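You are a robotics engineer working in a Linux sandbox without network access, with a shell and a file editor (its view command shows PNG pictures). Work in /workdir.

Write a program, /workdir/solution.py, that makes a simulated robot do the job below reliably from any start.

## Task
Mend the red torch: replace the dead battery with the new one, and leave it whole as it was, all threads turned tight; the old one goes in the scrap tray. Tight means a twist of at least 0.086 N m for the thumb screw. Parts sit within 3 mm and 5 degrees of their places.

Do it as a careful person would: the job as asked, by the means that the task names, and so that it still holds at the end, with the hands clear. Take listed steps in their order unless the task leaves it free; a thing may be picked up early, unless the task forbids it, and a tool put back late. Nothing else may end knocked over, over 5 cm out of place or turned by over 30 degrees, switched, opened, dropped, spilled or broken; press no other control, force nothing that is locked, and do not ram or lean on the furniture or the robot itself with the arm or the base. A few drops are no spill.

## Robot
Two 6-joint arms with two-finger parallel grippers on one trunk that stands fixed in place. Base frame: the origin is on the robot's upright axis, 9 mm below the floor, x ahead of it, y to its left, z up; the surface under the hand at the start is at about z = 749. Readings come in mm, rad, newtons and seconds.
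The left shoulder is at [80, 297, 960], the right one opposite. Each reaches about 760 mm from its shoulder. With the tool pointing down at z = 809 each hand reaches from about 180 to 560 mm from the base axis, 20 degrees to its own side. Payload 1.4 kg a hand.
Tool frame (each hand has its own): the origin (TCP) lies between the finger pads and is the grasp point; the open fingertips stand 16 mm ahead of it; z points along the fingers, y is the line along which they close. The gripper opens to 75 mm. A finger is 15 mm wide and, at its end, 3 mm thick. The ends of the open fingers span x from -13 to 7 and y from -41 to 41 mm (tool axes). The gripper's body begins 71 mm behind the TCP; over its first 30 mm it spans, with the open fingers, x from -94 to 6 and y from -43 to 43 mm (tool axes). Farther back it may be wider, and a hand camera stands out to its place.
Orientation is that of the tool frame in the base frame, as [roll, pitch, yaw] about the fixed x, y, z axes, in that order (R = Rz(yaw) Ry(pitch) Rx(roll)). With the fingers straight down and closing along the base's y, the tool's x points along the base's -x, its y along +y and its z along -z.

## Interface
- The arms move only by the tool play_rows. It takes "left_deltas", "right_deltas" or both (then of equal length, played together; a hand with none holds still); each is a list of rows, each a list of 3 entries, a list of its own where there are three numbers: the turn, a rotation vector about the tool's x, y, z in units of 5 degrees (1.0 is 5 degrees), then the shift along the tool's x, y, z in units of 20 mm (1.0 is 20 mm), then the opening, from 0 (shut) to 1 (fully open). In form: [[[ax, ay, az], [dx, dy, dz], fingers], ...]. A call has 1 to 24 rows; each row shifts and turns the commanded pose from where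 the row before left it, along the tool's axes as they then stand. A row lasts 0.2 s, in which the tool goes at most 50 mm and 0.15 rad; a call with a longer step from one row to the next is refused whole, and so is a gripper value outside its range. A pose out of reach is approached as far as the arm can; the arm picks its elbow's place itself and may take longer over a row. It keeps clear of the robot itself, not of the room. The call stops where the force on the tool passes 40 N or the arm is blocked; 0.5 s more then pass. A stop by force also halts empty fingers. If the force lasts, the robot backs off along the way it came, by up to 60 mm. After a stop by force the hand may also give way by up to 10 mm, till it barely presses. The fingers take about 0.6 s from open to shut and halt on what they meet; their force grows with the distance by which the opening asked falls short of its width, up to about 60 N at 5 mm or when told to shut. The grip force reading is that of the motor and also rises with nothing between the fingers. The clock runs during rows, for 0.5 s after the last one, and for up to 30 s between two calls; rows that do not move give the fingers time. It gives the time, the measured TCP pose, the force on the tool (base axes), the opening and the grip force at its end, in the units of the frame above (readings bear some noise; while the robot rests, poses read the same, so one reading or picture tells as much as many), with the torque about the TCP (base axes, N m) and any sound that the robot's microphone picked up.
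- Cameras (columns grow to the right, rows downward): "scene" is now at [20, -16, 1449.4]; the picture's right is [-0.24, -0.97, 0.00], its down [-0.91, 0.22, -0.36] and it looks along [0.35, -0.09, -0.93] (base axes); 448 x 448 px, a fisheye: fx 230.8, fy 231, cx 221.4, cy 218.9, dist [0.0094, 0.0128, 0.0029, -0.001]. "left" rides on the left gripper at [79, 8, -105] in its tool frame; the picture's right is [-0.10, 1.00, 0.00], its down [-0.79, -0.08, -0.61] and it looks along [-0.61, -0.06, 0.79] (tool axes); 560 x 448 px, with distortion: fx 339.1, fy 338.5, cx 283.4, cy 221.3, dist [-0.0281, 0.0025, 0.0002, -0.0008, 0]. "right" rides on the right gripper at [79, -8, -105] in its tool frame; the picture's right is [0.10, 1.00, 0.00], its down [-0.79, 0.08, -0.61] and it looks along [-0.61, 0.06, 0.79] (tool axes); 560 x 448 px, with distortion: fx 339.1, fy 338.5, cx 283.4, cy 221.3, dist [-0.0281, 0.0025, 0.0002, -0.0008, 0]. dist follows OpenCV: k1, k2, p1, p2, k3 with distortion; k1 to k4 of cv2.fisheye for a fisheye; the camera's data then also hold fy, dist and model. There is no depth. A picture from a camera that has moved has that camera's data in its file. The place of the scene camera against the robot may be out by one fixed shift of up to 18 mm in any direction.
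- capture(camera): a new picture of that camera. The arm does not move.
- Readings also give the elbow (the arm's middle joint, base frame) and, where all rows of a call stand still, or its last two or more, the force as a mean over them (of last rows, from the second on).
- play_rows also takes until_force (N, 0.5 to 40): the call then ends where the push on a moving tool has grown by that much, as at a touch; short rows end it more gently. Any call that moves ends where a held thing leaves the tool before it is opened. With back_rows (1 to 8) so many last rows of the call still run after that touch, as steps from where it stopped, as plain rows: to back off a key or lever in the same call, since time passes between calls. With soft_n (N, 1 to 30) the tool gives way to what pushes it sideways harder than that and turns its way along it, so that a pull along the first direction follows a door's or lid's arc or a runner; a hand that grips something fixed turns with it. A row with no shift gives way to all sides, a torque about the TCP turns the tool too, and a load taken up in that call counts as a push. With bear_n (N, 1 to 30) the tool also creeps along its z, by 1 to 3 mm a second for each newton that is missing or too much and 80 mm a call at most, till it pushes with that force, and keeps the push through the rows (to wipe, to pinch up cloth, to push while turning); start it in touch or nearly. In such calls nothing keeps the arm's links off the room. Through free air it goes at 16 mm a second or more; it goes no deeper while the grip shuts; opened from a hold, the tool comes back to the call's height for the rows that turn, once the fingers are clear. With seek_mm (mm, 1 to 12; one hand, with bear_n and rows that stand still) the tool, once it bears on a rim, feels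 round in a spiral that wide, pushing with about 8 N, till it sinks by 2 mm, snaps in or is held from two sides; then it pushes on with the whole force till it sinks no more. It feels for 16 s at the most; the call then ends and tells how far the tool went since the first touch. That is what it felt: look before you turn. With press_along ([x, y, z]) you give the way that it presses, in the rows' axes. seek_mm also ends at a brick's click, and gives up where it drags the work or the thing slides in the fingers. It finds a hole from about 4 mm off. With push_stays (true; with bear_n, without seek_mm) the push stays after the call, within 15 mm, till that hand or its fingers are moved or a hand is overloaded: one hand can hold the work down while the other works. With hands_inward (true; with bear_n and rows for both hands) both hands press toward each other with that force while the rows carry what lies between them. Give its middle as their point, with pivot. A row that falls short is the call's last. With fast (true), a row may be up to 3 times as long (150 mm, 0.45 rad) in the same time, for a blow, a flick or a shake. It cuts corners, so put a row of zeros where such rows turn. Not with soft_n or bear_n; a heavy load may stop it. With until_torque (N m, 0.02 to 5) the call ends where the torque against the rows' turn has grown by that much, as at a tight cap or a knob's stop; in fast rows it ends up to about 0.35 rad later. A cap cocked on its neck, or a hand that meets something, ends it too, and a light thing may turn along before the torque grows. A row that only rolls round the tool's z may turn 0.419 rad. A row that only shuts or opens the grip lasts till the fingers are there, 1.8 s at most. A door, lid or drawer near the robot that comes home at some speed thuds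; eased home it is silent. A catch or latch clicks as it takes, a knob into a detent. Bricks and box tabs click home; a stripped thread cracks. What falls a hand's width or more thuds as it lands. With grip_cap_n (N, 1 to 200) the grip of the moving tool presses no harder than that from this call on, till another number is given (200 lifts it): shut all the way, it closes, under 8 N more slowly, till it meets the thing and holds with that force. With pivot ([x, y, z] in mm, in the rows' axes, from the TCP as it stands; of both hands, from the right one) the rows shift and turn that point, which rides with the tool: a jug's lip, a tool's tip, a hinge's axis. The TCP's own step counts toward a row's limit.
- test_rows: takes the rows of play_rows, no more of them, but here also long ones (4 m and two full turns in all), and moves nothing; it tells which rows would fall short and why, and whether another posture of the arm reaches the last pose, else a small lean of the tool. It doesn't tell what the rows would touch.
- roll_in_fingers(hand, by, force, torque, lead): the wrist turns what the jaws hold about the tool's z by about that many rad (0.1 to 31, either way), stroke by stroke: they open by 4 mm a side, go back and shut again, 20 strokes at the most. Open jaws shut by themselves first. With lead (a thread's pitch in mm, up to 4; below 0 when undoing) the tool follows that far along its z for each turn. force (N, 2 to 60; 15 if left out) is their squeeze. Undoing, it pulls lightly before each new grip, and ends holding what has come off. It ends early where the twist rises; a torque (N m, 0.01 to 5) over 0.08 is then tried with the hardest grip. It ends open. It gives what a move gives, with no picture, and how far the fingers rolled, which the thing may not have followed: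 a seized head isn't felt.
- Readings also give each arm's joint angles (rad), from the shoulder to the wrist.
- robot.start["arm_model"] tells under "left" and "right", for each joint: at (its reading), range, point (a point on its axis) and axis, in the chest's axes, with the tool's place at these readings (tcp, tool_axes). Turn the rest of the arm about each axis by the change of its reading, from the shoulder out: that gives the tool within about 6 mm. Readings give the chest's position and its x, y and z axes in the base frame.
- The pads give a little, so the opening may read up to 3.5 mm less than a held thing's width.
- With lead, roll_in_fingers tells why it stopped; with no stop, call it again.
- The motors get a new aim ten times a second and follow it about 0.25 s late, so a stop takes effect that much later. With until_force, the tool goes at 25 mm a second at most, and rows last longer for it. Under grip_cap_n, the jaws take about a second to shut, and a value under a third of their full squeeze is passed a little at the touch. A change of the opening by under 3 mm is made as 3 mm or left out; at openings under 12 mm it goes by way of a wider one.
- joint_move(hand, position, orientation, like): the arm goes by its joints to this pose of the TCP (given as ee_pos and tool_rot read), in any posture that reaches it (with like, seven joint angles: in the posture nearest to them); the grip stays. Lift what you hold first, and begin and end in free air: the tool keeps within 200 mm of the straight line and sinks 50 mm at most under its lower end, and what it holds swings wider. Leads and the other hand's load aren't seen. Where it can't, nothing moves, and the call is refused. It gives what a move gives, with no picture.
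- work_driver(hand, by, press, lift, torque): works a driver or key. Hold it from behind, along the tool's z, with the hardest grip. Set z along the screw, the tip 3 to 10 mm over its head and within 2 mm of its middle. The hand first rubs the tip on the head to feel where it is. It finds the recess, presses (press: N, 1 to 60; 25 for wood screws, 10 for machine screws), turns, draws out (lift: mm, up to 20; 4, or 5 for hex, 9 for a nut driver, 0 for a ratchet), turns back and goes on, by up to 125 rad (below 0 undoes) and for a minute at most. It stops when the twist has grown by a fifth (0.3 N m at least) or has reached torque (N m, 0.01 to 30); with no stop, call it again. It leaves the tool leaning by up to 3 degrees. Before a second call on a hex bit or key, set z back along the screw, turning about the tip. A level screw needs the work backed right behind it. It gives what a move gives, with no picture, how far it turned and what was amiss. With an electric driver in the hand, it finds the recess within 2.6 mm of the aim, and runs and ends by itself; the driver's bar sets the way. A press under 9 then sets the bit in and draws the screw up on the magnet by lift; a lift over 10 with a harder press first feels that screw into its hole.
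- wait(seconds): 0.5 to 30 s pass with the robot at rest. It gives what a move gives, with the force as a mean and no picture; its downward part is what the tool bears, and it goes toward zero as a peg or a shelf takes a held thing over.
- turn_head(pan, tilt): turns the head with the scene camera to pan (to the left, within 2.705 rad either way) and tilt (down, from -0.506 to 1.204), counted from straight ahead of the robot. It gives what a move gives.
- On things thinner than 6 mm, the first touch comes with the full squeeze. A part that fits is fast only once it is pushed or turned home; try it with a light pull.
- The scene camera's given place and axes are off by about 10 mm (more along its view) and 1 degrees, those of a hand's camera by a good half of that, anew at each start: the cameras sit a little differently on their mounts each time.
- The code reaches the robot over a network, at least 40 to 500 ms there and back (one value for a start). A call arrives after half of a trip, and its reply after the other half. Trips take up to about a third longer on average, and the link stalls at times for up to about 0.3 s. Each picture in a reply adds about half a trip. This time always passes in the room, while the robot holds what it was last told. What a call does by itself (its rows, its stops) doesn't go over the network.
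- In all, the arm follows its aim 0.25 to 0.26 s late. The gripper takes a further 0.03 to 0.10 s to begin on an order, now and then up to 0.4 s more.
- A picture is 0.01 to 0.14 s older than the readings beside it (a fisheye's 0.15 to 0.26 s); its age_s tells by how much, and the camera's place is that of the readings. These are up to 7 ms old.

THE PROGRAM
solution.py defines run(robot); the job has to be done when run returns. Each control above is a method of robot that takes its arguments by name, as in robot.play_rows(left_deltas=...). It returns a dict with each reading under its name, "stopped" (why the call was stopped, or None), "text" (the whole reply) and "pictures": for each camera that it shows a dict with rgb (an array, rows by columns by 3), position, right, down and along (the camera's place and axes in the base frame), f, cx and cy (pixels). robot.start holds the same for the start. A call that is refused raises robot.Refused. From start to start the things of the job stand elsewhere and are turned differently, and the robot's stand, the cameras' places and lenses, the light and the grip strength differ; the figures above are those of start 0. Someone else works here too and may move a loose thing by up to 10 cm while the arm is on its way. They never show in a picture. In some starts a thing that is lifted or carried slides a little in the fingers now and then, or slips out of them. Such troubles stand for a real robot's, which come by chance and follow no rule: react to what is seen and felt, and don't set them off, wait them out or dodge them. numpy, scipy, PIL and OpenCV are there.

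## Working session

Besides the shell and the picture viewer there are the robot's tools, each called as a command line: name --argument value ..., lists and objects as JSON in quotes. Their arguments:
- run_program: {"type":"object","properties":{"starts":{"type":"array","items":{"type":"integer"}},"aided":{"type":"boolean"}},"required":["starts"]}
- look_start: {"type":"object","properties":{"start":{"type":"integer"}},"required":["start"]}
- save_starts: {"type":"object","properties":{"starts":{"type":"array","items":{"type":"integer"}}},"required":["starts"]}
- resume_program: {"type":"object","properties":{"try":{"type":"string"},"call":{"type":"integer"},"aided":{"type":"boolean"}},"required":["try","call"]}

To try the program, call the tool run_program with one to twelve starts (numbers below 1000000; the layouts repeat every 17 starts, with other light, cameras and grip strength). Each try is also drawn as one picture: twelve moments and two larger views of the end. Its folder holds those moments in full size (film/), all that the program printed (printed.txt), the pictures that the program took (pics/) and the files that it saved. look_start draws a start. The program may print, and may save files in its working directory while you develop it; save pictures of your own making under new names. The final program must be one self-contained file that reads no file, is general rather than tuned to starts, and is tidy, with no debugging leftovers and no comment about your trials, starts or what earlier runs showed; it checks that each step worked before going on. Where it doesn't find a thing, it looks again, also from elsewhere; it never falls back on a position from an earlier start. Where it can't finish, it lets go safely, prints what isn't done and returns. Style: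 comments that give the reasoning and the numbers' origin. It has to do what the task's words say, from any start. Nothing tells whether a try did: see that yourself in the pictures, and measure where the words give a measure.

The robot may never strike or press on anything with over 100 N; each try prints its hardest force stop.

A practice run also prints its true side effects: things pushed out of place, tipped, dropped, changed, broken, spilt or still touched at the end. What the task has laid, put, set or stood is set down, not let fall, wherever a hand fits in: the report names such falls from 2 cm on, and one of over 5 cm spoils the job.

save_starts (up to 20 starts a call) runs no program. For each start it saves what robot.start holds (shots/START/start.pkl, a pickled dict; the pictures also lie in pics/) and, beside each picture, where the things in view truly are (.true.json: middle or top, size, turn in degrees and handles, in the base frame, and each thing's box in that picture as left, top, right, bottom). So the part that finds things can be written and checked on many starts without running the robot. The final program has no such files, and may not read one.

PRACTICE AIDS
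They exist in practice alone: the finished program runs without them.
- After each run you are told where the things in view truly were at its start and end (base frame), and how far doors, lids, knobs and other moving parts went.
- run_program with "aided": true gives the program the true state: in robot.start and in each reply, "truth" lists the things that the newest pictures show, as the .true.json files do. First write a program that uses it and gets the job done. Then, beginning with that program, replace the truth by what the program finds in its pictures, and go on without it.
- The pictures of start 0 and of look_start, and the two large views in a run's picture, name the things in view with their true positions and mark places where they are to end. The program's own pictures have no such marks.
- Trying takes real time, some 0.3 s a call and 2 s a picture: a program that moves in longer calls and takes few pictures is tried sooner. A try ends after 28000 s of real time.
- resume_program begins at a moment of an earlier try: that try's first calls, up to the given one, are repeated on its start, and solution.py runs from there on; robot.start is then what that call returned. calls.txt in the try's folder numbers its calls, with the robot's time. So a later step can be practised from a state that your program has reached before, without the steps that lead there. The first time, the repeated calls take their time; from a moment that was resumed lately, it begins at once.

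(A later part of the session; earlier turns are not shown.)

```bash
cd /workdir; cat src/55_seeing.py src/70_handling.py
```

```text
# ---------------------------------------------------------------------------------------------
# Finding the things and keeping track of them
# ---------------------------------------------------------------------------------------------

LYING = spread([1, 1, 0.3], [0.3, 0.3, 1])  # how well a thing just set down on the bench is known
SEATED = spread(0.05, 0.05)


class Bench:
    """Which points round the cradle have been seen to be bare bench, and where leaflets stand on it."""

    def __init__(self):
        self.grid = np.stack(np.meshgrid(np.arange(-440, 301, 10.0), np.arange(-300, 401, 10.0), [0.0]), -1)[:, :, 0]
        self.votes = np.zeros(self.grid.shape[:2])
        self.leaflets = []
        self.kept = []  # outlines that are kept free for setting the batteries down on their way

    def note(self, belief, picture):
        view = belief.pose(picture.camera)
        X = apply(inv(view), self.grid)
        pixels = picture.project(X)
        seen = picture.shows(pixels) & (X[..., 2] > 20)
        seen[seen] = np.isinf(cast(belief.scene(view), unit(X[seen]))[0])
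        # Most of what lies near the cradle is bench. Shadows change its brightness but not its hue.
        near = seen & (norm(self.grid) < 220)
        if near.sum() > 100:
            colour = np.log(picture.sample(pixels) + 5)
            colour -= np.median(colour[near], axis=0)
            alike = (np.ptp(colour, axis=-1) < 0.14) & (np.abs(colour.mean(-1)) < 0.7)
            self.votes += seen * np.where(alike, 1, -1)

    def cells(self, points):
        cell = np.clip(np.rint((points - self.grid[0, 0])[..., :2] / 10) + 1, 0, np.array(self.votes.shape[::-1]) + 1)
        return cell[..., 1].astype(int), cell[..., 0].astype(int)

    def find_leaflets(self):
        """A leaflet shows as a long straight edge behind the torch, with bare bench before it and
        beside its corners. The bench has room for two."""
        poses = np.array([shift(x, y) @ turn("z", yaw) for x in range(-620, 261, 10) for y in range(90, 330, 6)
                          for yaw in range(-24, 25, 3)])
        marks = np.array(list(itertools.product(range(-245, 246, 10), range(-25, 46, 10), [0])))
        signs = np.where((np.abs(marks[:, 0]) < 210) & (marks[:, 1] > 0), -1, 1)
        votes = np.pad(np.clip(self.votes, -2, 2) / 2, 1)
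        scores = np.concatenate([votes[self.cells(apply(some, marks))] @ signs for some in np.array_split(poses, 50)])
        self.leaflets = []
        while scores.max() > 60 and len(self.leaflets) < 2:  # a corner alone scores about 80, a whole edge 300
            self.leaflets.append(poses[scores.argmax()])
            scores[np.abs(poses - self.leaflets[-1])[:, 0, 3] < 420] = 0

    def from_leaflets(self, points):
        """A lower bound on each point's distance from the nearest leaflet."""
        gaps = np.full(points.shape[:-1], np.inf)
        for T in self.leaflets:
            gaps = np.minimum(gaps, (apply(inv(T), points) @ LEAFLET.planes[:, :3].T + LEAFLET.planes[:, 3]).max(-1))
        return gaps

    def clearance(self, points, taken):
        """The distance from each point to the nearest that is taken or isn't known to be bare."""
        bare = np.pad(np.uint8(self.votes > 0), 1)
        bare[self.cells(taken)] = 0
        return 10 * cv2.distanceTransform(bare, cv2.DIST_L2, 5)[self.cells(points)]

    def headroom(self, points):
        """How high to pass over each point: higher where something lies that has no model."""
        return np.where(np.pad(self.votes, 1)[self.cells(points)] < -1, 42, 18)


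def add(belief, name, shape, T, sigma, parent="cradle"):
    belief.put(name, T, sigma, parent)
    belief.shape[name] = shape


def see(arm, knocked=False):
    """Takes a picture and fits the torch and what is fixed to the bench to it."""
    belief, picture = arm.belief, arm.look()
    if knocked:
        guesses = [belief.pose("body")] + [shift(x, 0, SPLIT) for x in range(0, 90, 14)]
        belief.refit(picture, "body", guesses, spread([5, 2, 1], [2, 1, 2]))
    names = ["cradle", "block"] + [name for name in ("body", "cover", "clip", *SCREWS) if belief.rides_on(name, ["body"])]
    if belief.fit(picture, names) < 0.45:
        # In a posture unlike those seen so far the arm may be further off than the filter expects.
        before = belief.cov.copy()
        belief.loosen(arm.hand, spread(6, 1))
        if belief.fit(picture, names, 0.55) < 0.55:
            belief.cov = before
    return picture


def jolted(belief):
    """The torch lies loose in its cradle: a touch can slide it along, or roll it a little."""
    x, doubt = belief.pose("body")[0, 3], spread([2, 1, 0.1], [0.8, 0.1, 0.6])
    if x < 20:  # its tail is between the cradle's cheeks
        belief.put("body", shift(x, 0, SPLIT), doubt, "cradle")
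    else:
        belief.loosen("body", doubt)


def rest_pose(arm):
    """The arm drawn in and swung away from the other one, as far as the wall allows."""
    yaws = yaw_of(arm.base) + SIDE[arm.hand] * np.arange(25, -31, -5)
    poses = np.array([shift(*arm.shoulder[:2], 240) @ turn("z", yaw) @ shift(275) @ pointing(0, 15) for yaw in yaws])
    return poses[np.minimum(arm.room(poses), 8).argmax()]


def rest(arm):
    if norm((arm.pose - rest_pose(arm))[:3, 3]) > 40:
        arm.travel(rest_pose(arm), None if arm.held else FULL_OPENING)


def go(arm, T, jaws=None):
    """Travels with the other arm out of the way."""
    rest(arm.rig.other(arm))
    arm.travel(T, jaws)


def add_torch(belief):
    add(belief, "body", BODY, shift(0, 0, SPLIT), spread([1, 1, 0.1], [0.5, 0.1, 0.5]))
    for name in ("cover", "lamp", "keeper", "dead battery"):
        add(belief, name, PARTS[name].shape, PARTS[name].seat, SEATED, "body")
    add(belief, "clip", CLIP, CLIP_SEAT, spread(0.3, 0.3), "cover")
    for name, T in SCREWS.items():
        add(belief, name, SCREW, T, spread(0.2, 0.1), "cover")
    # The block for the screws belongs to the same fixture as the cradle.
    add(belief, "block", BLOCK, shift(-209.5, 95, 0), spread([2, 2, 0.2], [0.1, 0.1, 1]))


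def find_torch(rig):
    """Finds the torch in the hand cameras, turning the hands to either side if need be."""
    belief = rig.belief
    pictures = [arm.look() for arm in rig.arms]
    for arm, picture in zip(rig.arms, pictures):
        # The fingers in a picture tell how the camera sits on its mount.
        belief.fit(picture, [arm.hand], shapes=[gripper(arm.hand, arm.opening, True)])

    def views():
        yield from pictures[::-1]
        for swing, arm in itertools.product((35, -70, 35), rig.arms):
            arm.move(arm.pose @ turn("z", swing))
            yield arm.look()

    for picture in views():
        view = belief.pose(picture.camera)
        plane = inv(view) @ shift(0, 0, 740)  # the bench is within about 10 mm of that height
        score, seen = ranked(detect(picture, plane, WHOLE_TORCH, ((200, 750), (-450, 500)), belief.scene(view),
                                    spread([6, 6, 10], [2, 2, 3]), 3))[0]
        if score > 0.68:  # other things reach 0.55 at most
            T = view @ seen
            add(belief, "cradle", CRADLE, shift(*T[:3, 3]) @ turn("z", yaw_of(T)), spread(40, [0.05, 0.05, 10]), None)
            if belief.fit(picture, ["cradle"], shapes=[WHOLE_TORCH], near=[seen]) > 0.6:
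                return add_torch(belief)
            del belief.shape["cradle"]
            belief.put("cradle", np.eye(4), spread(0, 0))
    raise Trouble("the torch is nowhere in sight")


def survey(rig):
    """Looks at the torch from several sides with each hand, which calibrates the arms."""
    belief = rig.belief
    for arm in rig.arms:
        rig.bench.note(belief, see(arm))
    for arm in rig.arms[::-1]:
        for point, distance, swing in (((-60, -90, 0), 360, -40), ((-90, -60, 0), 340, 35), ((-20, 0, 50), 210, 0)):
            go(arm, arm.view(np.array(point), distance, swing=swing))
            rig.bench.note(belief, see(arm))
        if belief.sigma("body", arm.hand)[:3].max() > 1.5:
            raise Trouble(f"the {arm.hand} camera can't make out the torch")
        rig.bench.find_leaflets()


def standing(shape, T):
    """The turn T, shifted so that the shape is centred on the origin and touches z = 0."""
    X = np.vstack([solid.points for solid in placed(shape, T) if solid.outline])
    return shift(*-(X.min(0) + np.ptp(X, axis=0) * [0.5, 0.5, 0])) @ T


def label_side(picture, seen):
    """The new battery has the same outline upside down. Returns the turn, none or a half, that
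    puts its red terminal where the picture has it, or None if its faces are seen edge on."""
    def evidence(twin):
        T = seen @ twin
        terminal = apply(T, TERMINAL)
        facing = ramp(-unit(terminal) @ T[:3, 2], 0.1, 0.4)
        column, row = np.clip(picture.project(terminal), 4, picture.size - 5).round().astype(int)
        return facing * (min(picture.fits[RED, row - 2:row + 3, column - 2:column + 3].max(), 0.6) - 0.3)

    worse, better = sorted((np.eye(4), shift(0, 0, 28.5) @ turn("x", 180)), key=evidence)
    return better if evidence(better) - evidence(worse) > 0.15 else None


def spot(rig, picture, name, shape, around, fallen=False):
    """Searches a picture for a thing near the pose 'around'. One that has fallen may lie on any
    face or lean, on the bench, in the torch or on top of it."""
    belief = rig.belief
    view = belief.pose(picture.camera)
    others = belief.scene(view, [other for other in belief.shape if belief.rides_on(other, [name])])
    region = around[:2, 3:] + (160 if fallen else 250) * BOTH

    def plausible(score, T):
        """A thing rests on something, nothing sinks into the bench or a battery, and what lay flat
        seldom tips. Of two ways round that look alike, the one that it had is likelier."""
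        gap = min(shape.gap(apply(inv(T) @ P, other.skin)) for other, P in others)
        height = apply(view @ T, shape.points)[:, 2].min()
        score *= ramp(min(gap, height), 60, 6) * ramp(min(gap if "battery" in name else 0, height), -35, -5)
        score *= 0.87 if lies_flat(around) and not lies_flat(view @ T) else 1
        return score + 0.03 * (inv(around) @ view @ T)[0, 0], T

    def search(postures, heights, doubt, count):
        return ranked(plausible(score, T @ P) for P in postures for height in heights
                      for score, T in detect(picture, inv(view) @ shift(0, 0, height), Shape(placed(shape, P)),
                                             region, others, doubt, count))

    faces = [np.eye(4)] + [standing(shape, turn(*how)) for how in (("x", 90), ("y", 90), ("y", -90)) if fallen]
    score, seen = search(faces, [0], spread([4, 4, 2], [1, 1, 5]), 6)[0]
    dev_spot(name, [(score, view @ seen)])  #DEV
    face = max(faces, key=lambda P: P[2, :3] @ (view @ seen)[2, :3])
    foot = view @ seen @ inv(face)
    T, doubt = shift(*foot[:2, 3]) @ turn("z", yaw_of(foot)) @ face, LYING * [8, 8, 1, 1, 1, 4]
    if fallen and score < 0.85:
        leans = [(0, roll) for roll in range(-60, 91, 30)] + list(itertools.product((-20, 20), (0, 90)))
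        matches = search([standing(shape, turn("y", a) @ turn("x", b)) for a, b in leans], (0, 22, 44), spread([4, 4, 8], 7), 3)
        # A box at the wrong roll has much the same outline, so the best are tried at other rolls too.
        middle, seat = shift(*shape.skin.mean(0)), belief.pose("body", picture.camera) @ PARTS[name].seat
        guesses = [T @ middle @ turn("x", roll) @ inv(middle) for _, T in matches[:6] for roll in range(-60, 91, 30)]
        guesses += [seat @ shift(x, 0, z) for x in (-8, 0, 8) for z in (0, 6, 14)]
        best = ranked(plausible(*try_pose(picture, shape, T, spread(5, 6), others)) for T in guesses)[0]
        dev_spot(name, [(best[0], view @ best[1])])  #DEV
        if best[0] > max(score + 0.05, 0.8):
            (score, seen), T, doubt = best, view @ best[1], spread(8, 5)
    twin = label_side(picture, seen) if shape is BATTERY and fallen else np.eye(4)
    cut_off = not picture.shows(picture.project(apply(seen, shape.points))).all()  # a corner alone fits either way round
    if score < (0.78 if cut_off else 0.68 if fallen else 0.6) or twin is None:
        return False
    add(belief, name, shape, T @ twin, SEATED)
    belief.loosen(name, doubt, inv(face @ twin))
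    explained = norm(rig.bench.grid - T[:3, 3]) < norm(shape.points).max() + 25
    rig.bench.votes[explained] = np.maximum(rig.bench.votes[explained], 0)
    return belief.fit(picture, [name], near=[seen @ twin]) > 0.5


def find(rig, name, shape, around, fallen=False):
    """Looks for a thing with both hands, first at 'around' from several sides, then all over the bench."""
    here = around[:3, 3] * [1, 1, 0]
    elsewhere = sorted((np.array([x, y, 0.0]) for x in (-220, 0, 200) for y in (-130, 110)), key=lambda p: norm(p - here))
    for point, swing in [(here, swing) for swing in (0, 35, -35)] + [(point, 0) for point in elsewhere]:
        for arm in sorted(rig.arms, key=lambda a: norm(a.shoulder - point)):
            T = arm.view(point, 280 if fallen else 320, swing=swing)
            if not arm.held and arm.room(T) > 0:
                go(arm, T, FULL_OPENING)
                if spot(rig, see(arm, fallen), name, shape, shift(*(point - here)) @ around, fallen):
                    return
    raise Trouble(f"the {name} is nowhere in sight")
# ---------------------------------------------------------------------------------------------
# Taking parts up and setting them down
# ---------------------------------------------------------------------------------------------

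PADS = shift(-1, 0, TIP - 4)  # where the pads bear on a part, in the tool frame


def lies_flat(T):
    return lean_of(T) < 9 and T[2, 3] < 8


def unmoved(arm, name):
    """Looks whether a loose thing still is where it was, unless that is hidden from here. If it
    isn't, it is searched for."""
    belief, shape = arm.belief, arm.belief.shape[name]
    before, picture = belief.pose(name), see(arm)
    view = belief.pose(picture.camera)
    X = apply(inv(view) @ before, shape.skin)
    shown = picture.shows(picture.project(X)) & (cast(belief.scene(view, [name]), unit(X))[0] > norm(X))
    if belief.rides_on(name, ["body"]) or name in PARTS and shown.mean() < 0.45:
        return True
    belief.loosen(name, LYING)
    fallen = not lies_flat(before)
    enough = 0.75 if fallen else 0.55
    if belief.fit(picture, [name], enough) < enough and not spot(arm.rig, picture, name, shape, before, fallen):
        find(arm.rig, name, shape, before, name in PARTS)
        return False
    return norm(to_vector(inv(before) @ belief.pose(name))) < 8


def reach_for(rig, name, goals=None, care=1):
    """Plans a part's way and brings the open jaws round it. Returns the moves."""
    belief = rig.belief
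    for _ in range(6):
        moves = plan(rig, name, goals, care)
        arm, reach, _, _, part, jaws = moves[0]
        above = part.shape.points[:, 2].max() - part.grip[1] + 6
        go(arm, raised(belief.pose(name) @ reach, above + 28), jaws)
        if unmoved(arm, name):
            arm.move(raised(belief.pose(name) @ reach, above))
            if unmoved(arm, name):
                arm.settle(raised(belief.pose(name) @ reach, above), 2)
                arm.settle(belief.pose(name) @ reach, 1)
                return moves
    raise Trouble(f"the {name} doesn't stay where it is seen")


def holding(arm):
    return abs(arm.opening - arm.held_width) < 3


def take_hold(move, name, squeeze=None):
    """Shuts the jaws, which centre the part between them and turn it square."""
    arm, belief, part = move.arm, move.arm.belief, move.part
    arm.grip(0, squeeze or part.squeeze)
    for _ in range(2):
        if 0.4 < arm.opening - part.width < 10:  # friction holds it askew
            arm.grip(min(arm.opening + 6, FULL_OPENING))
            arm.grip(0)
    if abs(arm.opening - part.width) > 3:
        arm.grip(move.jaws)
        if belief.parent[name] == "cradle":
            arm.rig.lost.add(name)
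        raise Trouble(f"the jaws didn't get hold of the {name}")
    kept = from_vector(to_vector(belief.pose(name, arm.hand) @ move.reach) * [1, 0, 1, 0, 1, 0])
    belief.put(name, kept @ inv(move.grasp), SEATED, arm.hand)
    belief.loosen(name, spread([1, 0.15, 0.8], [0.25, 0.6, 0.3]), move.grasp @ PADS)
    arm.held, arm.held_width, belief.load[arm.hand] = name, part.width, part.weight


def watch(arm):
    """Looks at the torch and at how the held part sits in the fingers, where it may have slid."""
    belief, name = arm.belief, arm.held
    if not holding(arm):
        raise Trouble(f"the {name} has slipped out")
    picture, pads, slide = see(arm), inv(belief.value[name]) @ PADS, spread([1, 0, 1], [0, 1.5, 0])
    belief.loosen(name, 0.4 * slide, pads)
    enough = 0.7 if PARTS[name].weight > 1 else 0.4  # a heavy part swings far once it slides
    share = belief.fit(picture, [name], enough)
    if share < enough:
        guesses = [PADS @ turn("y", angle) @ inv(pads) for angle in range(-30, 31, 10)]
        if not belief.refit(picture, name, guesses, spread([3, 0.5, 3], [2, 4.5, 2]), pads, max(share + 0.12, 0.55)):
            belief.fit(picture, [name])


def open_jaws(arm, onto, sigma):
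    """Opens the jaws with no strain left in the arm, so that the hand doesn't jump."""
    belief, name = arm.belief, arm.held
    belief.load[arm.hand] = 0.0
    arm.press(arm.pose, 0 * UP, 12)
    belief.attach(name, onto, sigma)
    arm.held = None
    arm.grip(min(arm.opening + 14, FULL_OPENING))


def let_go(arm, onto, sigma):
    open_jaws(arm, onto, sigma)
    if abs(arm.pose[2, 1]) > 0.3:  # the part leans on the lower finger, which eases it down
        arm.move(arm.pose @ shift(0, 0, -20), 3)
    arm.move(raised(arm.pose, 45))


def lower(arm, goal, onto=None):
    """Carries the held part to a place on the bench, or in a thing, which may get moved meanwhile."""
    belief, name = arm.belief, arm.held
    place = inv(belief.pose(onto or "cradle")) @ goal
    for _ in range(4):
        go(arm, raised(belief.pose(onto or "cradle") @ place, 36 if onto else 20) @ inv(belief.value[name]))
        watch(arm)
        if not onto or unmoved(arm, onto):
            break
    T = belief.pose(onto or "cradle") @ place @ inv(belief.value[name])
    if arm.room(T) < -25:
        raise Trouble(f"the place for the {name} is out of reach")
    arm.move(raised(T, 8), 15)
    belief.load[arm.hand] = 0.0
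    arm.press(raised(T, -2), -1.0 * UP)
    if apply(arm.pose - T, arm.point)[2] > 7:
        raise Trouble(f"something is in the way under the {name}")


def set_down(arm, goal, onto=None):
    name = arm.held
    lower(arm, goal, onto)
    let_go(arm, "cradle", LYING + spread(1, [1, 3, 1]))
    unmoved(arm, name)


def fetch(rig, name, goals=None, care=1, unseat=take_hold):
    """Takes a part up, by way of other places if need be, so that it can go to one of the goals.
    Returns that last move. 'unseat' takes it out of the torch."""
    for _ in range(6):
        move, *more = reach_for(rig, name, goals, care)
        (unseat if rig.belief.parent[name] == "body" else take_hold)(move, name)
        if not more:
            return move
        set_down(move.arm, move.goal)
    raise Trouble(f"the {name} doesn't get to where it has to go")


class Fitting:
    """The held part on its way into a seat, which is given in the frame of another thing."""

    def __init__(self, arm, frame, seat):
        self.arm, self.belief, self.name, self.frame, self.seat = arm, arm.belief, arm.held, frame, seat

    def tool(self, height, x=0.0, y=0.0):
        return self.belief.pose(self.frame) @ shift(x, y, height) @ self.seat @ inv(self.belief.value[self.name])

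    @property
    def height(self):
        return (self.belief.pose(self.name, self.frame) - self.seat)[2, 3]

    def sink(self, height, within, twist=0):
        """Lowers the part to a height. The arm lands within about a millimetre; if the part
        catches on the way, it is rubbed lightly across the spot till it drops in."""
        self.arm.press(self.tool(height), 0 * UP, 3)
        caught = self.height
        dev_say("down", caught)  #DEV
        if caught > height + within:
            star = [r * turn("z", a + twist)[:2, 0] for a in (0, 60, 120) for r in (1, 2, 1, 0, -1, -2, -1, 0)]
            self.arm.drive([(self.tool(caught, *2.5 * p), -1.1 * UP, None) for p in star])
            self.arm.press(self.tool(height), 0 * UP)
            dev_say("rubbed", self.height)  #DEV
        return self.height < height + within

    def enter(self, rim):
        """Brings the part over its seat and down past the height 'rim', where it can catch."""
        arm = self.arm
        go(arm, self.tool(rim + 22))
        watch(arm)
        for attempt in range(5):
            arm.settle(self.tool(rim + 5), 0.8)
            watch(arm)
            arm.settle(self.tool(rim + 3), 0.6)
            miss = inv(self.seat) @ self.belief.pose(self.name, self.frame)
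            dev_say("hover", miss)  #DEV
            if norm(miss[:2, 3]) > 6:
                continue
            # The first step is short, so that a part that catches isn't turned in the fingers.
            if all(self.sink(max(rim - depth, 1.5), 3.2, 25 * attempt) for depth in (5, 9)):
                return
            jolted(self.belief)
        raise Trouble(f"the {self.name} doesn't go in")


def drawn_out(arm):
    """How far the held part is over its seat. A part that sticks brings the torch up with it."""
    belief = arm.belief
    belief.loosen("body", spread([2, 1, 4], [3, 3, 0.5]))
    see(arm)
    height = Fitting(arm, "body", PARTS[arm.held].seat).height
    dev_say("out", height, belief.pose("body"))  #DEV
    jolted(belief)
    return height
```

```bash
cd /workdir; cat src/80_screws.py src/85_opening.py src/87_closing.py
```

```text
# ---------------------------------------------------------------------------------------------
# The thumb screws
# ---------------------------------------------------------------------------------------------

class Knob:
    """Turns a thumb screw with the fingertips, in strokes as long as the wrist allows, and carries
    it between the torch and the block."""

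    PITCH = 0.7  # M4
    HEAD = 41  # the middle of the head over the screw's tip

    def __init__(self, rig, name):
        self.belief, self.name = rig.belief, name
        choices = []
        for self.arm, self.lean in itertools.product([arm for arm in rig.arms if arm.held] or rig.arms, (0, 15, 24, 32, 40)):
            sweep, at_block = (np.ptp(self.span(frame)) for frame in ("body", "block"))
            choices.append((min(sweep, 2 * at_block) - self.lean, self.arm, self.lean))
        merit, self.arm, self.lean = max(choices, key=lambda choice: choice[0])
        if merit < 20:
            raise Trouble(f"no hand can work the {name}")
        self.low, self.high = self.span("body")
        self.screw, self.yaw = rig.belief.pose(name), None
        dev_say(name, self.arm.hand, self.lean, self.low, self.high)  #DEV

    def seat(self, frame):
        return (SOCKETS if frame == "block" else SCREWS)[self.name]

    @property
    def height(self):
        return (self.screw - self.belief.pose("body") @ SCREWS[self.name])[2, 3]

    def tool(self, screw, yaw, height=0.0):
        """The pads on the head of a screw at that pose. A lean brings the wrist, which stands
        beside the fingers' line, over the screw and so saves reach."""
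        return shift(*apply(screw, (self.HEAD + height) * UP)) @ pointing(yaw, self.lean) @ inv(PADS)

    def span(self, frame):
        """The least and the greatest yaw of the hand at the screw's place in the torch or the block."""
        screw = self.belief.pose(frame) @ self.seat(frame)
        yaws = bearing(screw[:3, 3] - self.arm.shoulder) + np.arange(-116, 117, 4.0)
        room = self.arm.room(np.array([[self.tool(screw, yaw, height) for yaw in yaws] for height in (0, 50)])).min(0)
        barred = np.flatnonzero(np.r_[True, room < 7, True])
        k = np.diff(barred).argmax()
        return yaws[[barred[k], max(barred[k], barred[k + 1] - 2)]]

    def look(self):
        belief, name = self.belief, self.name
        jolted(belief)
        picture = see(self.arm)
        belief.loosen(name, spread([0.1, 0.1, 1], 0.3))
        if belief.fit(picture, [name], 0.3) < 0.3:
            raise Trouble(f"the {name} isn't where it was")
        self.screw = belief.pose(name)

    def grip(self, yaw, squeeze):
        """Takes the head with the hand at that yaw, coming from afar or from the last stroke's end."""
        arm = self.arm
        if self.yaw is None:
            go(arm, self.tool(self.screw, yaw, 25), 40)
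            self.look()
            arm.move(self.tool(self.screw, yaw, 2), 15)
        else:
            self.release()
            arm.drive([(self.tool(self.screw, a), 0 * UP, 34) for a in self.yaws(yaw)], fast=True)
        self.look()
        self.yaw = yaw
        arm.settle(self.tool(self.screw, yaw), 1, 3)
        grasp = self.tool(np.eye(4), yaw - yaw_of(self.screw))
        take_hold(Move(arm, grasp, grasp, None, PARTS[self.name], 34), self.name, squeeze)

    def yaws(self, end):
        return np.linspace(self.yaw, end, int(abs(end - self.yaw) / 23.5) + 2)[1:]

    def release(self):
        """Leaves the screw standing in the cover."""
        self.arm.held, self.belief.load[self.arm.hand] = None, 0.0
        self.belief.put(self.name, raised(self.seat("body"), self.height), spread([0.3, 0.3, 1], 0.3), "cover")
        self.arm.drive([(self.tool(self.screw, self.yaw), 0 * UP, jaws) for jaws in (None, 34, 34)])

    def turn(self, end, push, **options):
        """One stroke, which follows the thread. A light push keeps the torch from walking."""
        start, yaws = self.yaw, self.yaws(end)
        try:
            self.arm.drive([(self.tool(self.screw, a, (a - start) / 360 * self.PITCH), -push * UP, None) for a in yaws],
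                           fast=True, **options)
        finally:
            middle = (start + end) / 2
            self.yaw = middle + wrap(yaw_of(self.arm.pose) + 180 - middle)

    def insert(self, frame, rim):
        """Feeds the held screw into its hole in the cover or the block, and leaves it there."""
        spin = turn("z", self.span(frame).mean() + 180 - yaw_of(inv(self.belief.value[self.name])))
        fitting = Fitting(self.arm, frame, self.seat(frame) @ spin)
        fitting.enter(rim - fitting.seat[2, 3])
        self.arm.press(fitting.tool(-2), 0 * UP)
        dev_say("depth", fitting.height)  #DEV
        if fitting.height > 12:
            raise Trouble(f"the {self.name} sticks in its hole")
        let_go(self.arm, frame, SEATED)
        self.belief.put(self.name, raised(self.seat(frame), 4 * (frame == "cover")), spread([0.5, 0.5, 1], 1.2), frame)
        self.yaw = None
        self.look()


def remove_screw(rig, name):
    if rig.belief.parent[name] == "block":
        return
    knob = Knob(rig, name)
    arm, sweep = knob.arm, (knob.high - knob.low) / 360
    for turns in np.arange(sweep, 14, sweep):
        knob.grip(knob.low, 50 if turns == sweep else 25)
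        if turns < 4.8:  # five turns of the thread are in the body
            knob.turn(knob.high, 2)
            continue
        # A screw that is let go at the thread's end catches again, so it is drawn up while turning.
        knob.turn(knob.high - 30, -0.5)
        knob.yaw = knob.high
        arm.press(knob.tool(knob.screw, knob.high, 15), 0 * UP)
        if drawn_out(arm) > 11:
            arm.press(raised(arm.pose, 28), 0 * UP, grip_cap_n=50)
            knob.insert("block", BLOCK_TOP)
            return
        arm.press(knob.tool(knob.screw, knob.high), 0 * UP)
    raise Trouble(f"the {name} doesn't come free")


def fit_screw(rig, name):
    if rig.belief.parent[name] == "cover":
        return
    knob = Knob(rig, name)
    knob.grip(knob.span("block").mean(), 50)
    knob.arm.press(raised(knob.arm.pose, 42), 0 * UP)
    knob.insert("cover", COVER_TOP)


def tighten_screw(rig, name):
    knob = Knob(rig, name)
    arm = knob.arm
    for _ in np.arange(0, 14, (knob.high - knob.low) / 360):
        knob.grip(knob.high, 30)
        try:
            knob.turn(knob.low, 2.5, until_torque=0.1)
            stopped = False
        except Trouble as trouble:
            if "torque" not in str(trouble):
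                raise
            stopped = True
        dev_say("twist", arm.twist, knob.height)  #DEV
        if stopped or arm.twist > 0.08:
            knob.grip(knob.high, 54)
            twists = []
            for _ in range(6):
                knob.turn(knob.yaw - 7, 2.5)
                twists.append(arm.twist)
            dev_say("proof", 100 * np.array(twists).round(2), knob.height)  #DEV
            if np.median(twists[1:]) > 0.14:
                break
    else:
        raise Trouble(f"the {name} doesn't get tight")
    knob.release()
    arm.move(raised(arm.pose, 30))
    knob.look()
    if knob.height > 1.5:
        raise Trouble(f"the {name} binds before it is down")
# ---------------------------------------------------------------------------------------------
# Taking the torch apart
# ---------------------------------------------------------------------------------------------

def check_drawn(arm, start, height):
    """Checks that the held part is that high over its seat. If the torch has come along, it is set down again."""
    name = arm.held
    if drawn_out(arm) < height:
        arm.press(start, 0 * UP, 4)
        let_go(arm, "body", SEATED)
        arm.belief.put(name, PARTS[name].seat, SEATED, "body")
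        raise Trouble(f"the {name} sticks")
    watch(arm)


def draw(arm, height):
    start = arm.intent[0]
    arm.press(raised(start, height), 0 * UP, 4)
    check_drawn(arm, start, 8)


def unseat_cover(move, name):
    """Lifting the cover prises the clip off the body's half of the handle; it stays on the cover's."""
    take_hold(move, name)
    move.arm.belief.loosen("clip", spread(1.5, 1.5))
    draw(move.arm, 45)


def unseat_lamp(move, name):
    take_hold(move, name)
    draw(move.arm, 25)


def unseat_keeper(move, name):
    """The keeper's peg holds more than the torch weighs, so it is rocked off like a tooth while
    the fingertips press on the battery."""
    arm, belief = move.arm, move.arm.belief
    T = raised(belief.pose(name) @ move.grasp, -2.5)
    arm.grip(27)
    arm.press(T, -8 * UP)
    take_hold(move, name, 60)
    pivot = belief.pose("body") @ PARTS[name].seat
    arm.rig.sounds.clear()
    for angle in (5, 9, -6, 14, -9):
        arm.press(pivot @ turn("y", -angle) @ inv(pivot) @ T, -8 * UP)
        if arm.rig.heard("pop"):
            break
    arm.press(T, 0 * UP)
    draw(arm, 25)


class Helper:
    """A hand that presses the torch into its cradle with shut fingertips while the other hand
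    works on a part. It takes one of the spots (in the torch's frame, the best first)."""

    def __init__(self, worker, name, spots, force):
        self.arm = arm = worker.rig.other(worker)
        self.push = -force * UP
        belief, space, points = arm.belief, Space(arm.rig, []), hand_points(arm.hand, 0)
        space.things += [(belief.shape[name], inv(raised(belief.pose(name), h))) for h in (25, 50)]
        other_hand, surface = gripper(worker.hand, round(PARTS[name].width), False), worker.surface((0, 25, 50))

        def merit(T):
            X, q = apply(T, points), arm.joints(T)[0]
            apart = min(other_hand.gap(apply(inv(raised(worker.pose, h)), X)) for h in (-15, 0, 20, 40))
            command = arm.base @ forward(arm.hand, q + arm.give(q) @ self.push)[0]
            return min(arm.room(T), 10 + arm.room(command) / 3, apart, arm.apart(T, worker.pose, False) / 3,
                       3 * space.gap(X[points[:, 2] < -10]), 15)

        # The hand lies low and on its side, so that it passes under the other one.
        ways = itertools.product((58, 50, 43), (90, 110, 70), apply(belief.pose("body"), spots),
                                 sorted(range(-48, 49, 8), key=abs), (1, -1))
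        self.pose = max((shift(*p) @ pointing(bearing(p - arm.shoulder) + swing, lean) @ turn("z", side * roll)
                         @ shift(0, 0, -TIP) for lean, roll, p, swing, side in ways), key=merit)
        dev_say("hold", merit(self.pose), self.pose)  #DEV
        if merit(self.pose) < -4:
            raise Trouble("there is no room to hold the torch down")
        # It waits far enough back to stay clear of the other hand's camera.
        self.away = max((shift(x, 0, up) @ self.pose @ shift(0, 0, -back)
                         for back, x, up in itertools.product((70, 100, 130), (0, -25, 25), (30, 14, 0))),
                        key=lambda T: min(surface.query(apply(T, points))[0].min(), 50 + arm.room(T), 50))

    @contextlib.contextmanager
    def pressing(self):
        arm, T = self.arm, self.pose
        arm.travel(self.away, 0)
        try:
            see(arm)
            arm.move(raised(T, 14))
            see(arm)
            arm.settle(raised(T, 8), 1.5)
            for share in (1, 0.85, 0.7, 0.55):  # the command lies far below the tool, where the trunk may bar it
                with contextlib.suppress(Trouble):
                    arm.press(T, share * self.push)
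                    break
            yield
        finally:
            arm.press(raised(T, 12), 0 * UP, 15)
            arm.move(self.away)


def unseat_battery(move, name):
    """The battery sits tighter than the torch weighs, so the other hand presses on the bulkhead."""
    arm, helper = move.arm, Helper(move.arm, name, [(22, 2, 14)], 15)
    take_hold(move, name)
    with helper.pressing():
        T = arm.pose
        for height in (10, 20, 30, 45, 60, 75, 90):
            arm.press(raised(T, height), 0 * UP, 4)
            if arm.pose[2, 3] > T[2, 3] + 34:
                break
    check_drawn(arm, T, 25)


def put_aside(rig, name, unseat):
    """Moves a part from the torch to the bench, clear of the places where the batteries will change hands."""
    belief = rig.belief
    if belief.parent[name] != "body":
        return
    rig.bench.kept = []
    for battery, goals, care in (("dead battery", tray_places(belief), 1),
                                 ("new battery", [belief.pose("body") @ BATTERY_SEAT], 8)):
        with contextlib.suppress(Trouble):
            rig.bench.kept += [apply(move.goal, BATTERY.skin) for move in plan(rig, battery, goals, care, [name])]
    move = fetch(rig, name, unseat=unseat)
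    set_down(move.arm, move.goal)


def tray_places(belief):
    return [belief.pose("tray") @ shift(0, 0, 4) @ turn("z", yaw) for yaw in (0, 180)]


def in_tray(belief, name):
    X = belief.skin(name, "tray")
    return (np.abs(X).max(0) < (68, 46, 52)).all() and X[:, 2].min() < 8


def scrap(rig, name):
    belief = rig.belief
    for _ in range(3):
        if in_tray(belief, name):
            return
        move = fetch(rig, name, tray_places(belief), unseat=unseat_battery)
        set_down(move.arm, move.goal, "tray")
    raise Trouble(f"the {name} doesn't stay in the tray")
# ---------------------------------------------------------------------------------------------
# Putting the torch together
# ---------------------------------------------------------------------------------------------

def sits(arm, name, seat, within=2.0):
    """Looks whether a part is on its seat, and well inside the 3 mm and 5 degrees that are allowed."""
    belief = arm.belief
    jolted(belief)
    belief.loosen(name, spread(1, 1))
    found = belief.refit(see(arm), name, [belief.value[name], seat], spread(1.2, 1.2))
    miss = to_vector(inv(seat) @ belief.pose(name, "body"))
    dev_say("off seat", name, found, miss)  #DEV
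    return found and norm(miss[:3]) < within and norm(miss[3:]) < 1.8 * within


def bring_in(rig, name, rim, ahead=0.0):
    """Fetches a part and starts it into its seat."""
    seat = shift(ahead) @ PARTS[name].seat
    fitting = Fitting(fetch(rig, name, [rig.belief.pose("body") @ seat], 8).arm, "body", seat)
    fitting.enter(rim)
    return fitting


def lay_in(rig, name, rim, within=2.0):
    fitting = bring_in(rig, name, rim)
    arm = fitting.arm
    fitting.sink(-2, within + 2)
    arm.press(fitting.tool(0), -3 * UP, 4)
    let_go(arm, "body", SEATED)
    if not sits(arm, name, fitting.seat, within):
        raise Trouble(f"the {name} isn't on its seat")
    return arm


def over(arm, point):
    """The most upright pose that puts the fingertips on a point of the torch."""
    tip = arm.belief.pose("body") @ shift(*point)
    return max((tip @ pointing(0, lean) @ shift(0, 0, -TIP) for lean in range(0, 45, 4)), key=lambda T: min(arm.room(T), 15))


def press_home(arm, T):
    """Pushes down with the fingertips at T, harder each time, till a catch snaps in."""
    see(arm)
    arm.settle(raised(T, 12), 1)
    arm.rig.sounds.clear()
    for force in (6, 10, 14, 18, 23, 28):
        arm.press(T, -force * UP, 4)
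        if arm.rig.heard("snap"):
            break
    arm.press(raised(T, 10), 0 * UP, 12)
    return arm.rig.heard("snap")


def fit_battery(rig, name):
    """Goes in black end first, as the dead one lay: down the middle of the bay, then along its
    rear wall, past the contacts. It is let go before a fingertip can wedge beside it in the bay,
    and pushed home from above."""
    fitting = bring_in(rig, name, 31, 0.85)
    arm = fitting.arm
    over_rim = apply(inv(rig.belief.pose("body")) @ fitting.tool(0), hand_points(arm.hand, 44))[:, 2].min()
    for height in (15, 7, 0):
        arm.press(fitting.tool(max(height, 3 - over_rim), -2), 0 * UP, 4)
    dev_say("battery", over_rim, fitting.height)  #DEV
    let_go(arm, "body", spread(1, 2))
    arm, T = rig.left, over(rig.left, (-22, 0, 11.4))
    go(arm, raised(T, 30), 16)
    press_home(arm, T)
    arm.move(raised(T, 40), jaws=60)
    if not sits(arm, name, BATTERY_SEAT):
        raise Trouble(f"the {name} isn't down in its bay")


def fit_keeper(rig, name):
    rig.sounds.clear()
    arm = lay_in(rig, name, PEG, 4)
    snapped = rig.heard("snap")
    if not snapped:
        T = over(arm, (-87, 0, 22.4))
        arm.move(raised(T, 22), jaws=13)  # a fingertip on either side of the peg
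        snapped = press_home(arm, T)
        arm.move(raised(T, 40), jaws=50)
    if not (sits(arm, name, PARTS[name].seat) and snapped):
        raise Trouble(f"the {name} doesn't snap on")


def clip_offset(arm):
    """How far along the cover's handle the clip lies from its seat. Its sides are lost in the
    shadows there, so this goes by the stretch of red that it hides."""
    go(arm, raised(over(arm, CLIP_TOP), 40), 50)
    picture, along, offsets = see(arm), np.arange(-52, 53), np.arange(-28, 29)
    X = apply(arm.belief.pose("cover", picture.camera) @ shift(*CLIP_TOP), [(x - 1.5, 0, 2) for x in along])
    red = Picture.colour_fits(picture.sample(picture.project(X[None])))[RED] > 0.3
    agreement = (red == (np.abs(along - offsets[:, None]) > 27.5)).mean(1)
    dev_say("clip", agreement.max(), offsets[agreement.argmax()])  #DEV
    if agreement.max() < 0.75:
        arm.rig.lost.add("clip")
        raise Trouble("the clip has come off the handle")
    return offsets[agreement == agreement.max()].mean()


def fit_clip(rig, name):
    """The clip rides loose on the cover's half of the handle. It is slid against each of two ribs
    there, to drop between them. Pressing it home would tip the torch, so the other hand holds that down."""
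    belief = rig.belief
    fallen = belief.parent[name] == "cradle"
    offset = 0 if fallen else clip_offset(rig.left)
    if not fallen:
        belief.put(name, shift(offset, 0, 2.5) @ CLIP_SEAT, spread(1, 1), "cover")
    arm = fetch(rig, name, [belief.pose("body") @ CLIP_SEAT], 8).arm
    fitting = Fitting(arm, "body", CLIP_SEAT)
    if fallen:
        fitting.enter(17)
    rig.sounds.clear()
    with Helper(arm, name, [(x, -8, COVER_TOP + 1) for x in (-40, 0, -70, 30)], 12).pressing():
        for x, force in itertools.product(np.copysign(8, offset) * BOTH, (0.5, 4, 0.5)):
            arm.press(fitting.tool(2, x), -force * UP, 3)
        arm.press(fitting.tool(2), -5 * UP)
        open_jaws(arm, "cover", spread(1, 1))
        T, snapped = over(arm, CLIP_TOP), rig.heard("snap")
        arm.move(raised(T, 18))
        if not snapped:
            arm.grip(6)
            snapped = press_home(arm, T)
    belief.put(name, CLIP_SEAT, spread(0.5, 0.5), "cover")
    jolted(belief)
    if not (snapped and abs(clip_offset(arm)) < 6):
        raise Trouble("the clip doesn't snap on")
```

```bash
cd /workdir; cat src/88_recovery.py src/90_job.py dev/hooks.py
```

```text
# ---------------------------------------------------------------------------------------------
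# When something has gone wrong
# ---------------------------------------------------------------------------------------------

def empty_hand(arm):
    """Leaves a held part where it is if that is its seat, or else sets it down at a safe place."""
    rig, belief, name = arm.rig, arm.belief, arm.held
    if name == "body":
        let_go(arm, "cradle", spread(2, 2))
    elif norm((belief.pose(name, "body") - PARTS[name].seat)[:3, 3]) < 8:
        let_go(arm, "cover" if name in (*SCREWS, "clip") else "body", spread(1, 1))
    elif name in SCREWS:
        Knob(rig, name).insert("block", BLOCK_TOP)
    else:
        belief.load[arm.hand] = PARTS[name].weight
        arm.press(raised(arm.pose, 15), 0 * UP)
        watch(arm)
        places, cost = free_places(rig, name, [])
        places = places @ as_it_lies(name, belief.pose(name))[1]
        tools = places @ inv(belief.value[name])
        cost += norm((tools - arm.pose)[:, :3, 3]) / 100 + 10 * ramp(arm.room(tools), 8, -20)
        set_down(arm, places[cost.argmin()])


def set_right(rig, name):
    """Gets a fallen part to lie flat on the bench, a quarter turn at a time."""
    for _ in range(5):
        if lies_flat(rig.belief.pose(name)) or name == "dead battery" and in_tray(rig.belief, name):
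            return
        move = fetch(rig, name)
        set_down(move.arm, move.goal)
        dev_true(name.split()[0])  #DEV
    raise Trouble(f"the {name} doesn't lie flat")


def reseat_torch(rig, within):
    """Puts the torch back in its cradle if it has slid forward by more than 'within'."""
    belief, arm, part = rig.belief, rig.left, PARTS["body"]
    waist = (part.grip[0], 0, part.grip[1])
    for _ in range(3):
        slid = belief.pose("body")[0, 3]
        dev_say("slid", slid)  #DEV
        if slid < within:
            return
        go(arm, raised(over(arm, waist), 60), FULL_OPENING)
        see(arm)
        arm.settle(raised(over(arm, waist), 40), 2)
        T = over(arm, waist)
        arm.settle(T, 1.5)
        grasp = inv(belief.pose("body")) @ T
        take_hold(Move(arm, grasp, grasp, None, part, FULL_OPENING), "body")
        fitting, lift = Fitting(arm, "cradle", shift(0, 0, SPLIT)), 16 if slid > 20 else 4
        for T in (raised(T, lift), fitting.tool(lift, 3), fitting.tool(2, 3)):
            arm.press(T, 0 * UP)
        arm.press(fitting.tool(2), np.array([-3.0, 0, 0]))
        arm.press(fitting.tool(-4), np.array([-2.0, 0, 0]))
        let_go(arm, "cradle", spread(2, 2))
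        see(arm, True)
        jolted(belief)
    raise Trouble("the torch doesn't go back into its cradle")


def free_hands(rig):
    belief = rig.belief
    for arm in rig.arms:
        if arm.held and holding(arm):
            empty_hand(arm)
        elif arm.held:
            rig.lost.add(arm.held)
            belief.attach(arm.held, "cradle", LYING)
            arm.held, belief.load[arm.hand] = None, 0.0
        if "body" in belief.shape and arm.pose[2, 3] < 130:
            arm.grip(max(arm.jaws, min(arm.opening + 8, FULL_OPENING)))
            arm.move(raised(arm.pose, 50))
        arm.relax()


def recover(rig):
    """Gets to a state from which a step can begin anew: the hands empty, the torch in its cradle,
    and each loose part found and lying flat."""
    belief = rig.belief
    free_hands(rig)
    for name in sorted(rig.lost):
        if name == "body":
            see(rig.left, True)
        else:
            find(rig, name, PARTS[name].shape, belief.pose(name), True)
        dev_true(name.split()[0], "body")  #DEV
        rig.lost.remove(name)
    if "body" in belief.shape:
        for name in PARTS:
            if name != "body" and belief.parent.get(name) == "cradle":
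                set_right(rig, name)
        reseat_torch(rig, 8)
# ---------------------------------------------------------------------------------------------
# The job
# ---------------------------------------------------------------------------------------------

def prepare(rig):
    belief = rig.belief
    if "body" not in belief.shape:
        find_torch(rig)
    survey(rig)
    # Both are sought first on the lens's side of the cradle; the block takes up the other side.
    for name, shape, around in (("tray", TRAY, shift(190, -60, 0)), ("new battery", BATTERY, shift(170, 60, 0))):
        if name not in belief.shape:
            find(rig, name, shape, around)


STEPS = [
    ("find the torch, the tray and the new battery", prepare),
    *((f"take the {name} out", remove_screw, name) for name in SCREWS),
    ("lift the cover off", put_aside, "cover", unseat_cover),
    ("take the side lamp out", put_aside, "lamp", unseat_lamp),
    ("take the battery's keeper off", put_aside, "keeper", unseat_keeper),
    ("put the dead battery in the scrap tray", scrap, "dead battery"),
    ("fit the new battery", fit_battery, "new battery"),
    ("snap the keeper on", fit_keeper, "keeper"),
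    ("put the side lamp back", lay_in, "lamp", PEG),
    ("put the cover back", lay_in, "cover", 13),
    ("snap the handle's clip on", fit_clip, "clip"),
    *((f"put the {name} back", fit_screw, name) for name in SCREWS),
    *((f"tighten the {name}", tighten_screw, name) for name in SCREWS),
    ("leave the torch in its cradle as it lay", reseat_torch, 2.5),
]


def withdraw(rig):
    free_hands(rig)
    if "body" in rig.belief.shape:
        for arm in rig.arms:
            rest(arm)


def attempt(rig, what, step, *arguments, remedy=recover):
    for tries in range(8):
        try:
            if tries:
                remedy(rig)
            step(rig, *arguments)
            return True
        except (Trouble, np.linalg.LinAlgError) as trouble:
            print(f"Trying to {what}: {trouble}.")
            dev_trouble(trouble, tries)  #DEV
    return False


def work(rig, steps):
    for k, step in enumerate(steps):
        if not attempt(rig, *step):
            return [what for what, *_ in steps[k:]]
        dev_step(step[0])  #DEV
    return []


def run(robot):
    rig = Rig(robot)
    undone = work(rig, STEPS)
    if not attempt(rig, "take the hands away", withdraw, remedy=free_hands):
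        undone.append("take the hands away")
    print(f"Not done: {'; '.join(undone)}." if undone else "The torch is mended.")
# development hooks
import pickle, os, base64, zlib, traceback, time
np.set_printoptions(precision=2, suppress=True, linewidth=200)
class DEV:
    log=[]; n=0; verbose=True; truth={}; snaps={}; draw=True; out='.'; t0=time.time(); torch=None; rig=None
import builtins
def print(*a,**k):
    if DEV.rig is None: builtins.print(*a,**k)
    else:
        with open('trace.txt','a') as f: builtins.print(*a,file=f)
def ff(v,d=1): return ' '.join(f'{x:.{d}f}' for x in v)
def dev_truth(reply):
    for t in reply.get('truth') or []:
        if 'centre' in t: DEV.truth[t['name']]=t
    if DEV.torch is None and 'case cover' in DEV.truth:
        t=DEV.truth['case cover'];DEV.torch=shift(*t['centre'][:2],t['foot_top_z'][0])@turn('z',t['yaw'])@shift(0,-14.5,-40)
def dev_state(b):
    d=dict(b.__dict__);d['shape']={n:[k for k,v in globals().items() if v is s][0] for n,s in b.shape.items()}
    return pickle.dumps(d)
def dev_restore(b,blob):
    d=pickle.loads(blob);d['shape']={n:globals().get(k,SCREW) for n,k in d['shape'].items()};b.__dict__.update(d)
def dev_call(rig,control,k,o):
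    DEV.n+=1;dev_truth(o);o=dict(o);o['n']=DEV.n
    o['pictures']={c:{a:(None if a=='rgb' else v) for a,v in p.items()}|{'key':p['rgb'][200,200:208].tobytes()} for c,p in (o.get('pictures') or {}).items()}
    if control=='capture': o['belief']=zlib.compress(dev_state(rig.belief))
    else: o['arms']={a.hand:(a.command,a.lag,a.pose) for a in rig.arms}
    DEV.log.append((control,k,o))
    if control=='capture' or not DEV.verbose: return
    for h in [h for h in SIDE if h+'_deltas' in k or k.get('hand')==h] or ['left']:
        a=getattr(rig,h);T=a.pose;R=a.base[:3,:3];r=rig.readings
        e=Rotation.from_matrix((T@turn('y',180))[:3,:3]).as_euler('ZYX',degrees=True)*[1,-1,1]
        extra={a:b for a,b in o.items() if not a.startswith(('left','right','chest','head','clock','text','pictures','truth','stopped in','stops so','arms')) and b is not None and a!='n'}
        opt=' '.join(f'{a}={b}' for a,b in k.items() if not a.endswith('deltas') and a not in('hand','position','orientation','like'))
        print(f"{DEV.n} t{r['clock']:.0f} {h[0].upper()}{len(k.get(h+'_deltas',[])) or control} {opt} tip[{ff(apply(T,TIP*UP))}] r[{ff(e)}] push[{ff(a.push)}] Mz{r[h+'_moment'][2]} o{r[h+'_opening']} g{r[h+'_grip_force']:.0f}",extra or '')
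def dev_spot(name,L):
    if DEV.verbose: print('   spot',name,'; '.join(f'{s:.2f} [{ff(T[:3,3],0)} {yaw_of(T):.0f} l{lean_of(T):.0f}]' for s,T in L[:3]))
def dev_fit(b,pic,names,m,d,share,enough):
    found,poses,z=m.found,m.poses,m.z
    if enough>1: return
    if m.count<8:
        if DEV.verbose: print("   fit: not in view",names[0])
        return
    if DEV.verbose: print(f"   fit {DEV.n}{pic.camera[0]} {share:.2f}{'' if share>=enough else ' NO'} z{norm(z):.1f}",'; '.join(f"{n} {e.agreement(T):.2f}/{len(e)}"+(f" [{ff(x)}]" if i==0 else '') for i,(n,e,T,x) in enumerate(zip(names,found,poses,d.reshape(-1,6)))))
    if not DEV.draw: return
    s=2
    if not hasattr(pic,'im'): pic.im=cv2.resize(np.clip(255*(np.maximum(pic.rgb[...,::-1],0)/255.)**.8,0,255).astype(np.uint8),None,fx=s,fy=s,interpolation=cv2.INTER_CUBIC);pic.n=DEV.n
    for E,T in zip(found,poses):
        if not len(E): continue
        r,t,_=E.residuals(T,2.);u=(pic.project(apply(T,E.points))+.5)*s-.5
        for a,m,c in zip(u,r,t):
            cv2.circle(pic.im,tuple(np.rint(a*16).astype(int)),16,(255,0,255) if share<enough else (0,255,0) if abs(m)<.6 and c>.12 else (0,255,255) if abs(m)<1.2 and c>.12 else (255,128,0),-1,cv2.LINE_AA,4)
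    cv2.imwrite(f'{DEV.out}/fit_{pic.n:04d}.jpg',pic.im[::-1,::-1],[cv2.IMWRITE_JPEG_QUALITY,80])
def dev_save():
    pickle.dump(DEV.log,open('log.pkl','wb'));pickle.dump(DEV.snaps,open('snaps.pkl','wb'))
def dev_snap(tag=''):
    rig=DEV.rig
    if rig is None: return
    print('== SNAP',DEV.n,tag,f'({time.time()-DEV.t0:.0f} s)')
    if DEV.n in DEV.snaps: return
    DEV.snaps[DEV.n]=zlib.compress(pickle.dumps((dev_state(rig.belief),{h:{k:v for k,v in getattr(rig,h).__dict__.items() if k not in('rig','belief')} for h in SIDE},rig.readings|{'pictures':{}},DEV.torch,rig.bench.__dict__|{'lost':rig.lost})))
def dev_resume(rig,resume):
    st,arms,readings,DEV.torch,rig.bench.__dict__=pickle.loads(zlib.decompress(base64.b64decode(resume[1])));DEV.n=resume[0]
    dev_restore(rig.belief,st);rig.lost=rig.bench.__dict__.pop('lost',set())
    if rig.bench.votes.shape[0]<50: rig.bench.grid=Bench().grid;rig.bench.votes=np.pad(rig.bench.votes,((0,27),(4,0)))
    if not hasattr(rig.bench,'leaflets'): rig.bench.find_leaflets()
    for a in rig.arms: a.__dict__.update(arms[a.hand]);a.held_width=a.held_width or a.held and PARTS[a.held].width
def dev_say(*a): print('   >',*[ff(x) if isinstance(x,np.ndarray) and x.ndim==1 else ff(to_vector(x)) if isinstance(x,np.ndarray) else round(float(x),2) if isinstance(x,(float,np.floating)) else x for x in a])
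def dev_true(*names):
    if DEV.rig is None: return
    for t in DEV.rig.readings.get('truth') or []:
        if 'centre' in t and any(n in t['name'] for n in names):
            T=inv(DEV.torch)@shift(*t['centre']);print('    true',t['name'],ff(T[:3,3]),'yaw',round(wrap(t.get('yaw',0)-yaw_of(DEV.torch))),'tilt',t.get('tilt'),ff(np.array(t.get('foot_top_z',[0,0]))-DEV.torch[2,3],0))
def dev_trouble(e,tries):
    builtins.print(DEV.n,str(e).split(';')[0][-60:]);print('   > at',' < '.join(f.name for f in traceback.extract_tb(e.__traceback__)[:0:-1]));dev_snap('trouble')
    if tries>=3 and 'left the tool' not in str(e): raise RuntimeError('too many')
def dev_step(what):
    dev_snap(str([s[0] for s in STEPS].index(what)+1)+' '+' '.join(what.split()[2:]))
def run(robot):
    rig=DEV.rig=Rig(robot);DEV.log.append(('start',{},dict(robot.start)))
    try:
        DEV.step=0
        if RESUME and robot.start['clock']>1:
            r=min(RESUME,key=lambda r:sum(norm(np.array(pickle.loads(zlib.decompress(base64.b64decode(r[1])))[2][k])-robot.start[k]) for k in('left_ee_pos','right_ee_pos')))
            dev_resume(rig,r);DEV.step=r[2];dev_snap(f'{DEV.step} resumed')
        dev_truth(robot.start)
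        main(rig,rig.belief,rig.left,rig.right)
    except Exception as e: builtins.print("FAILED",repr(e));print(' < '.join(f'{f.name}:{f.lineno}' for f in traceback.extract_tb(e.__traceback__)[::-1]))
    finally: dev_snap('end');dev_save()
```

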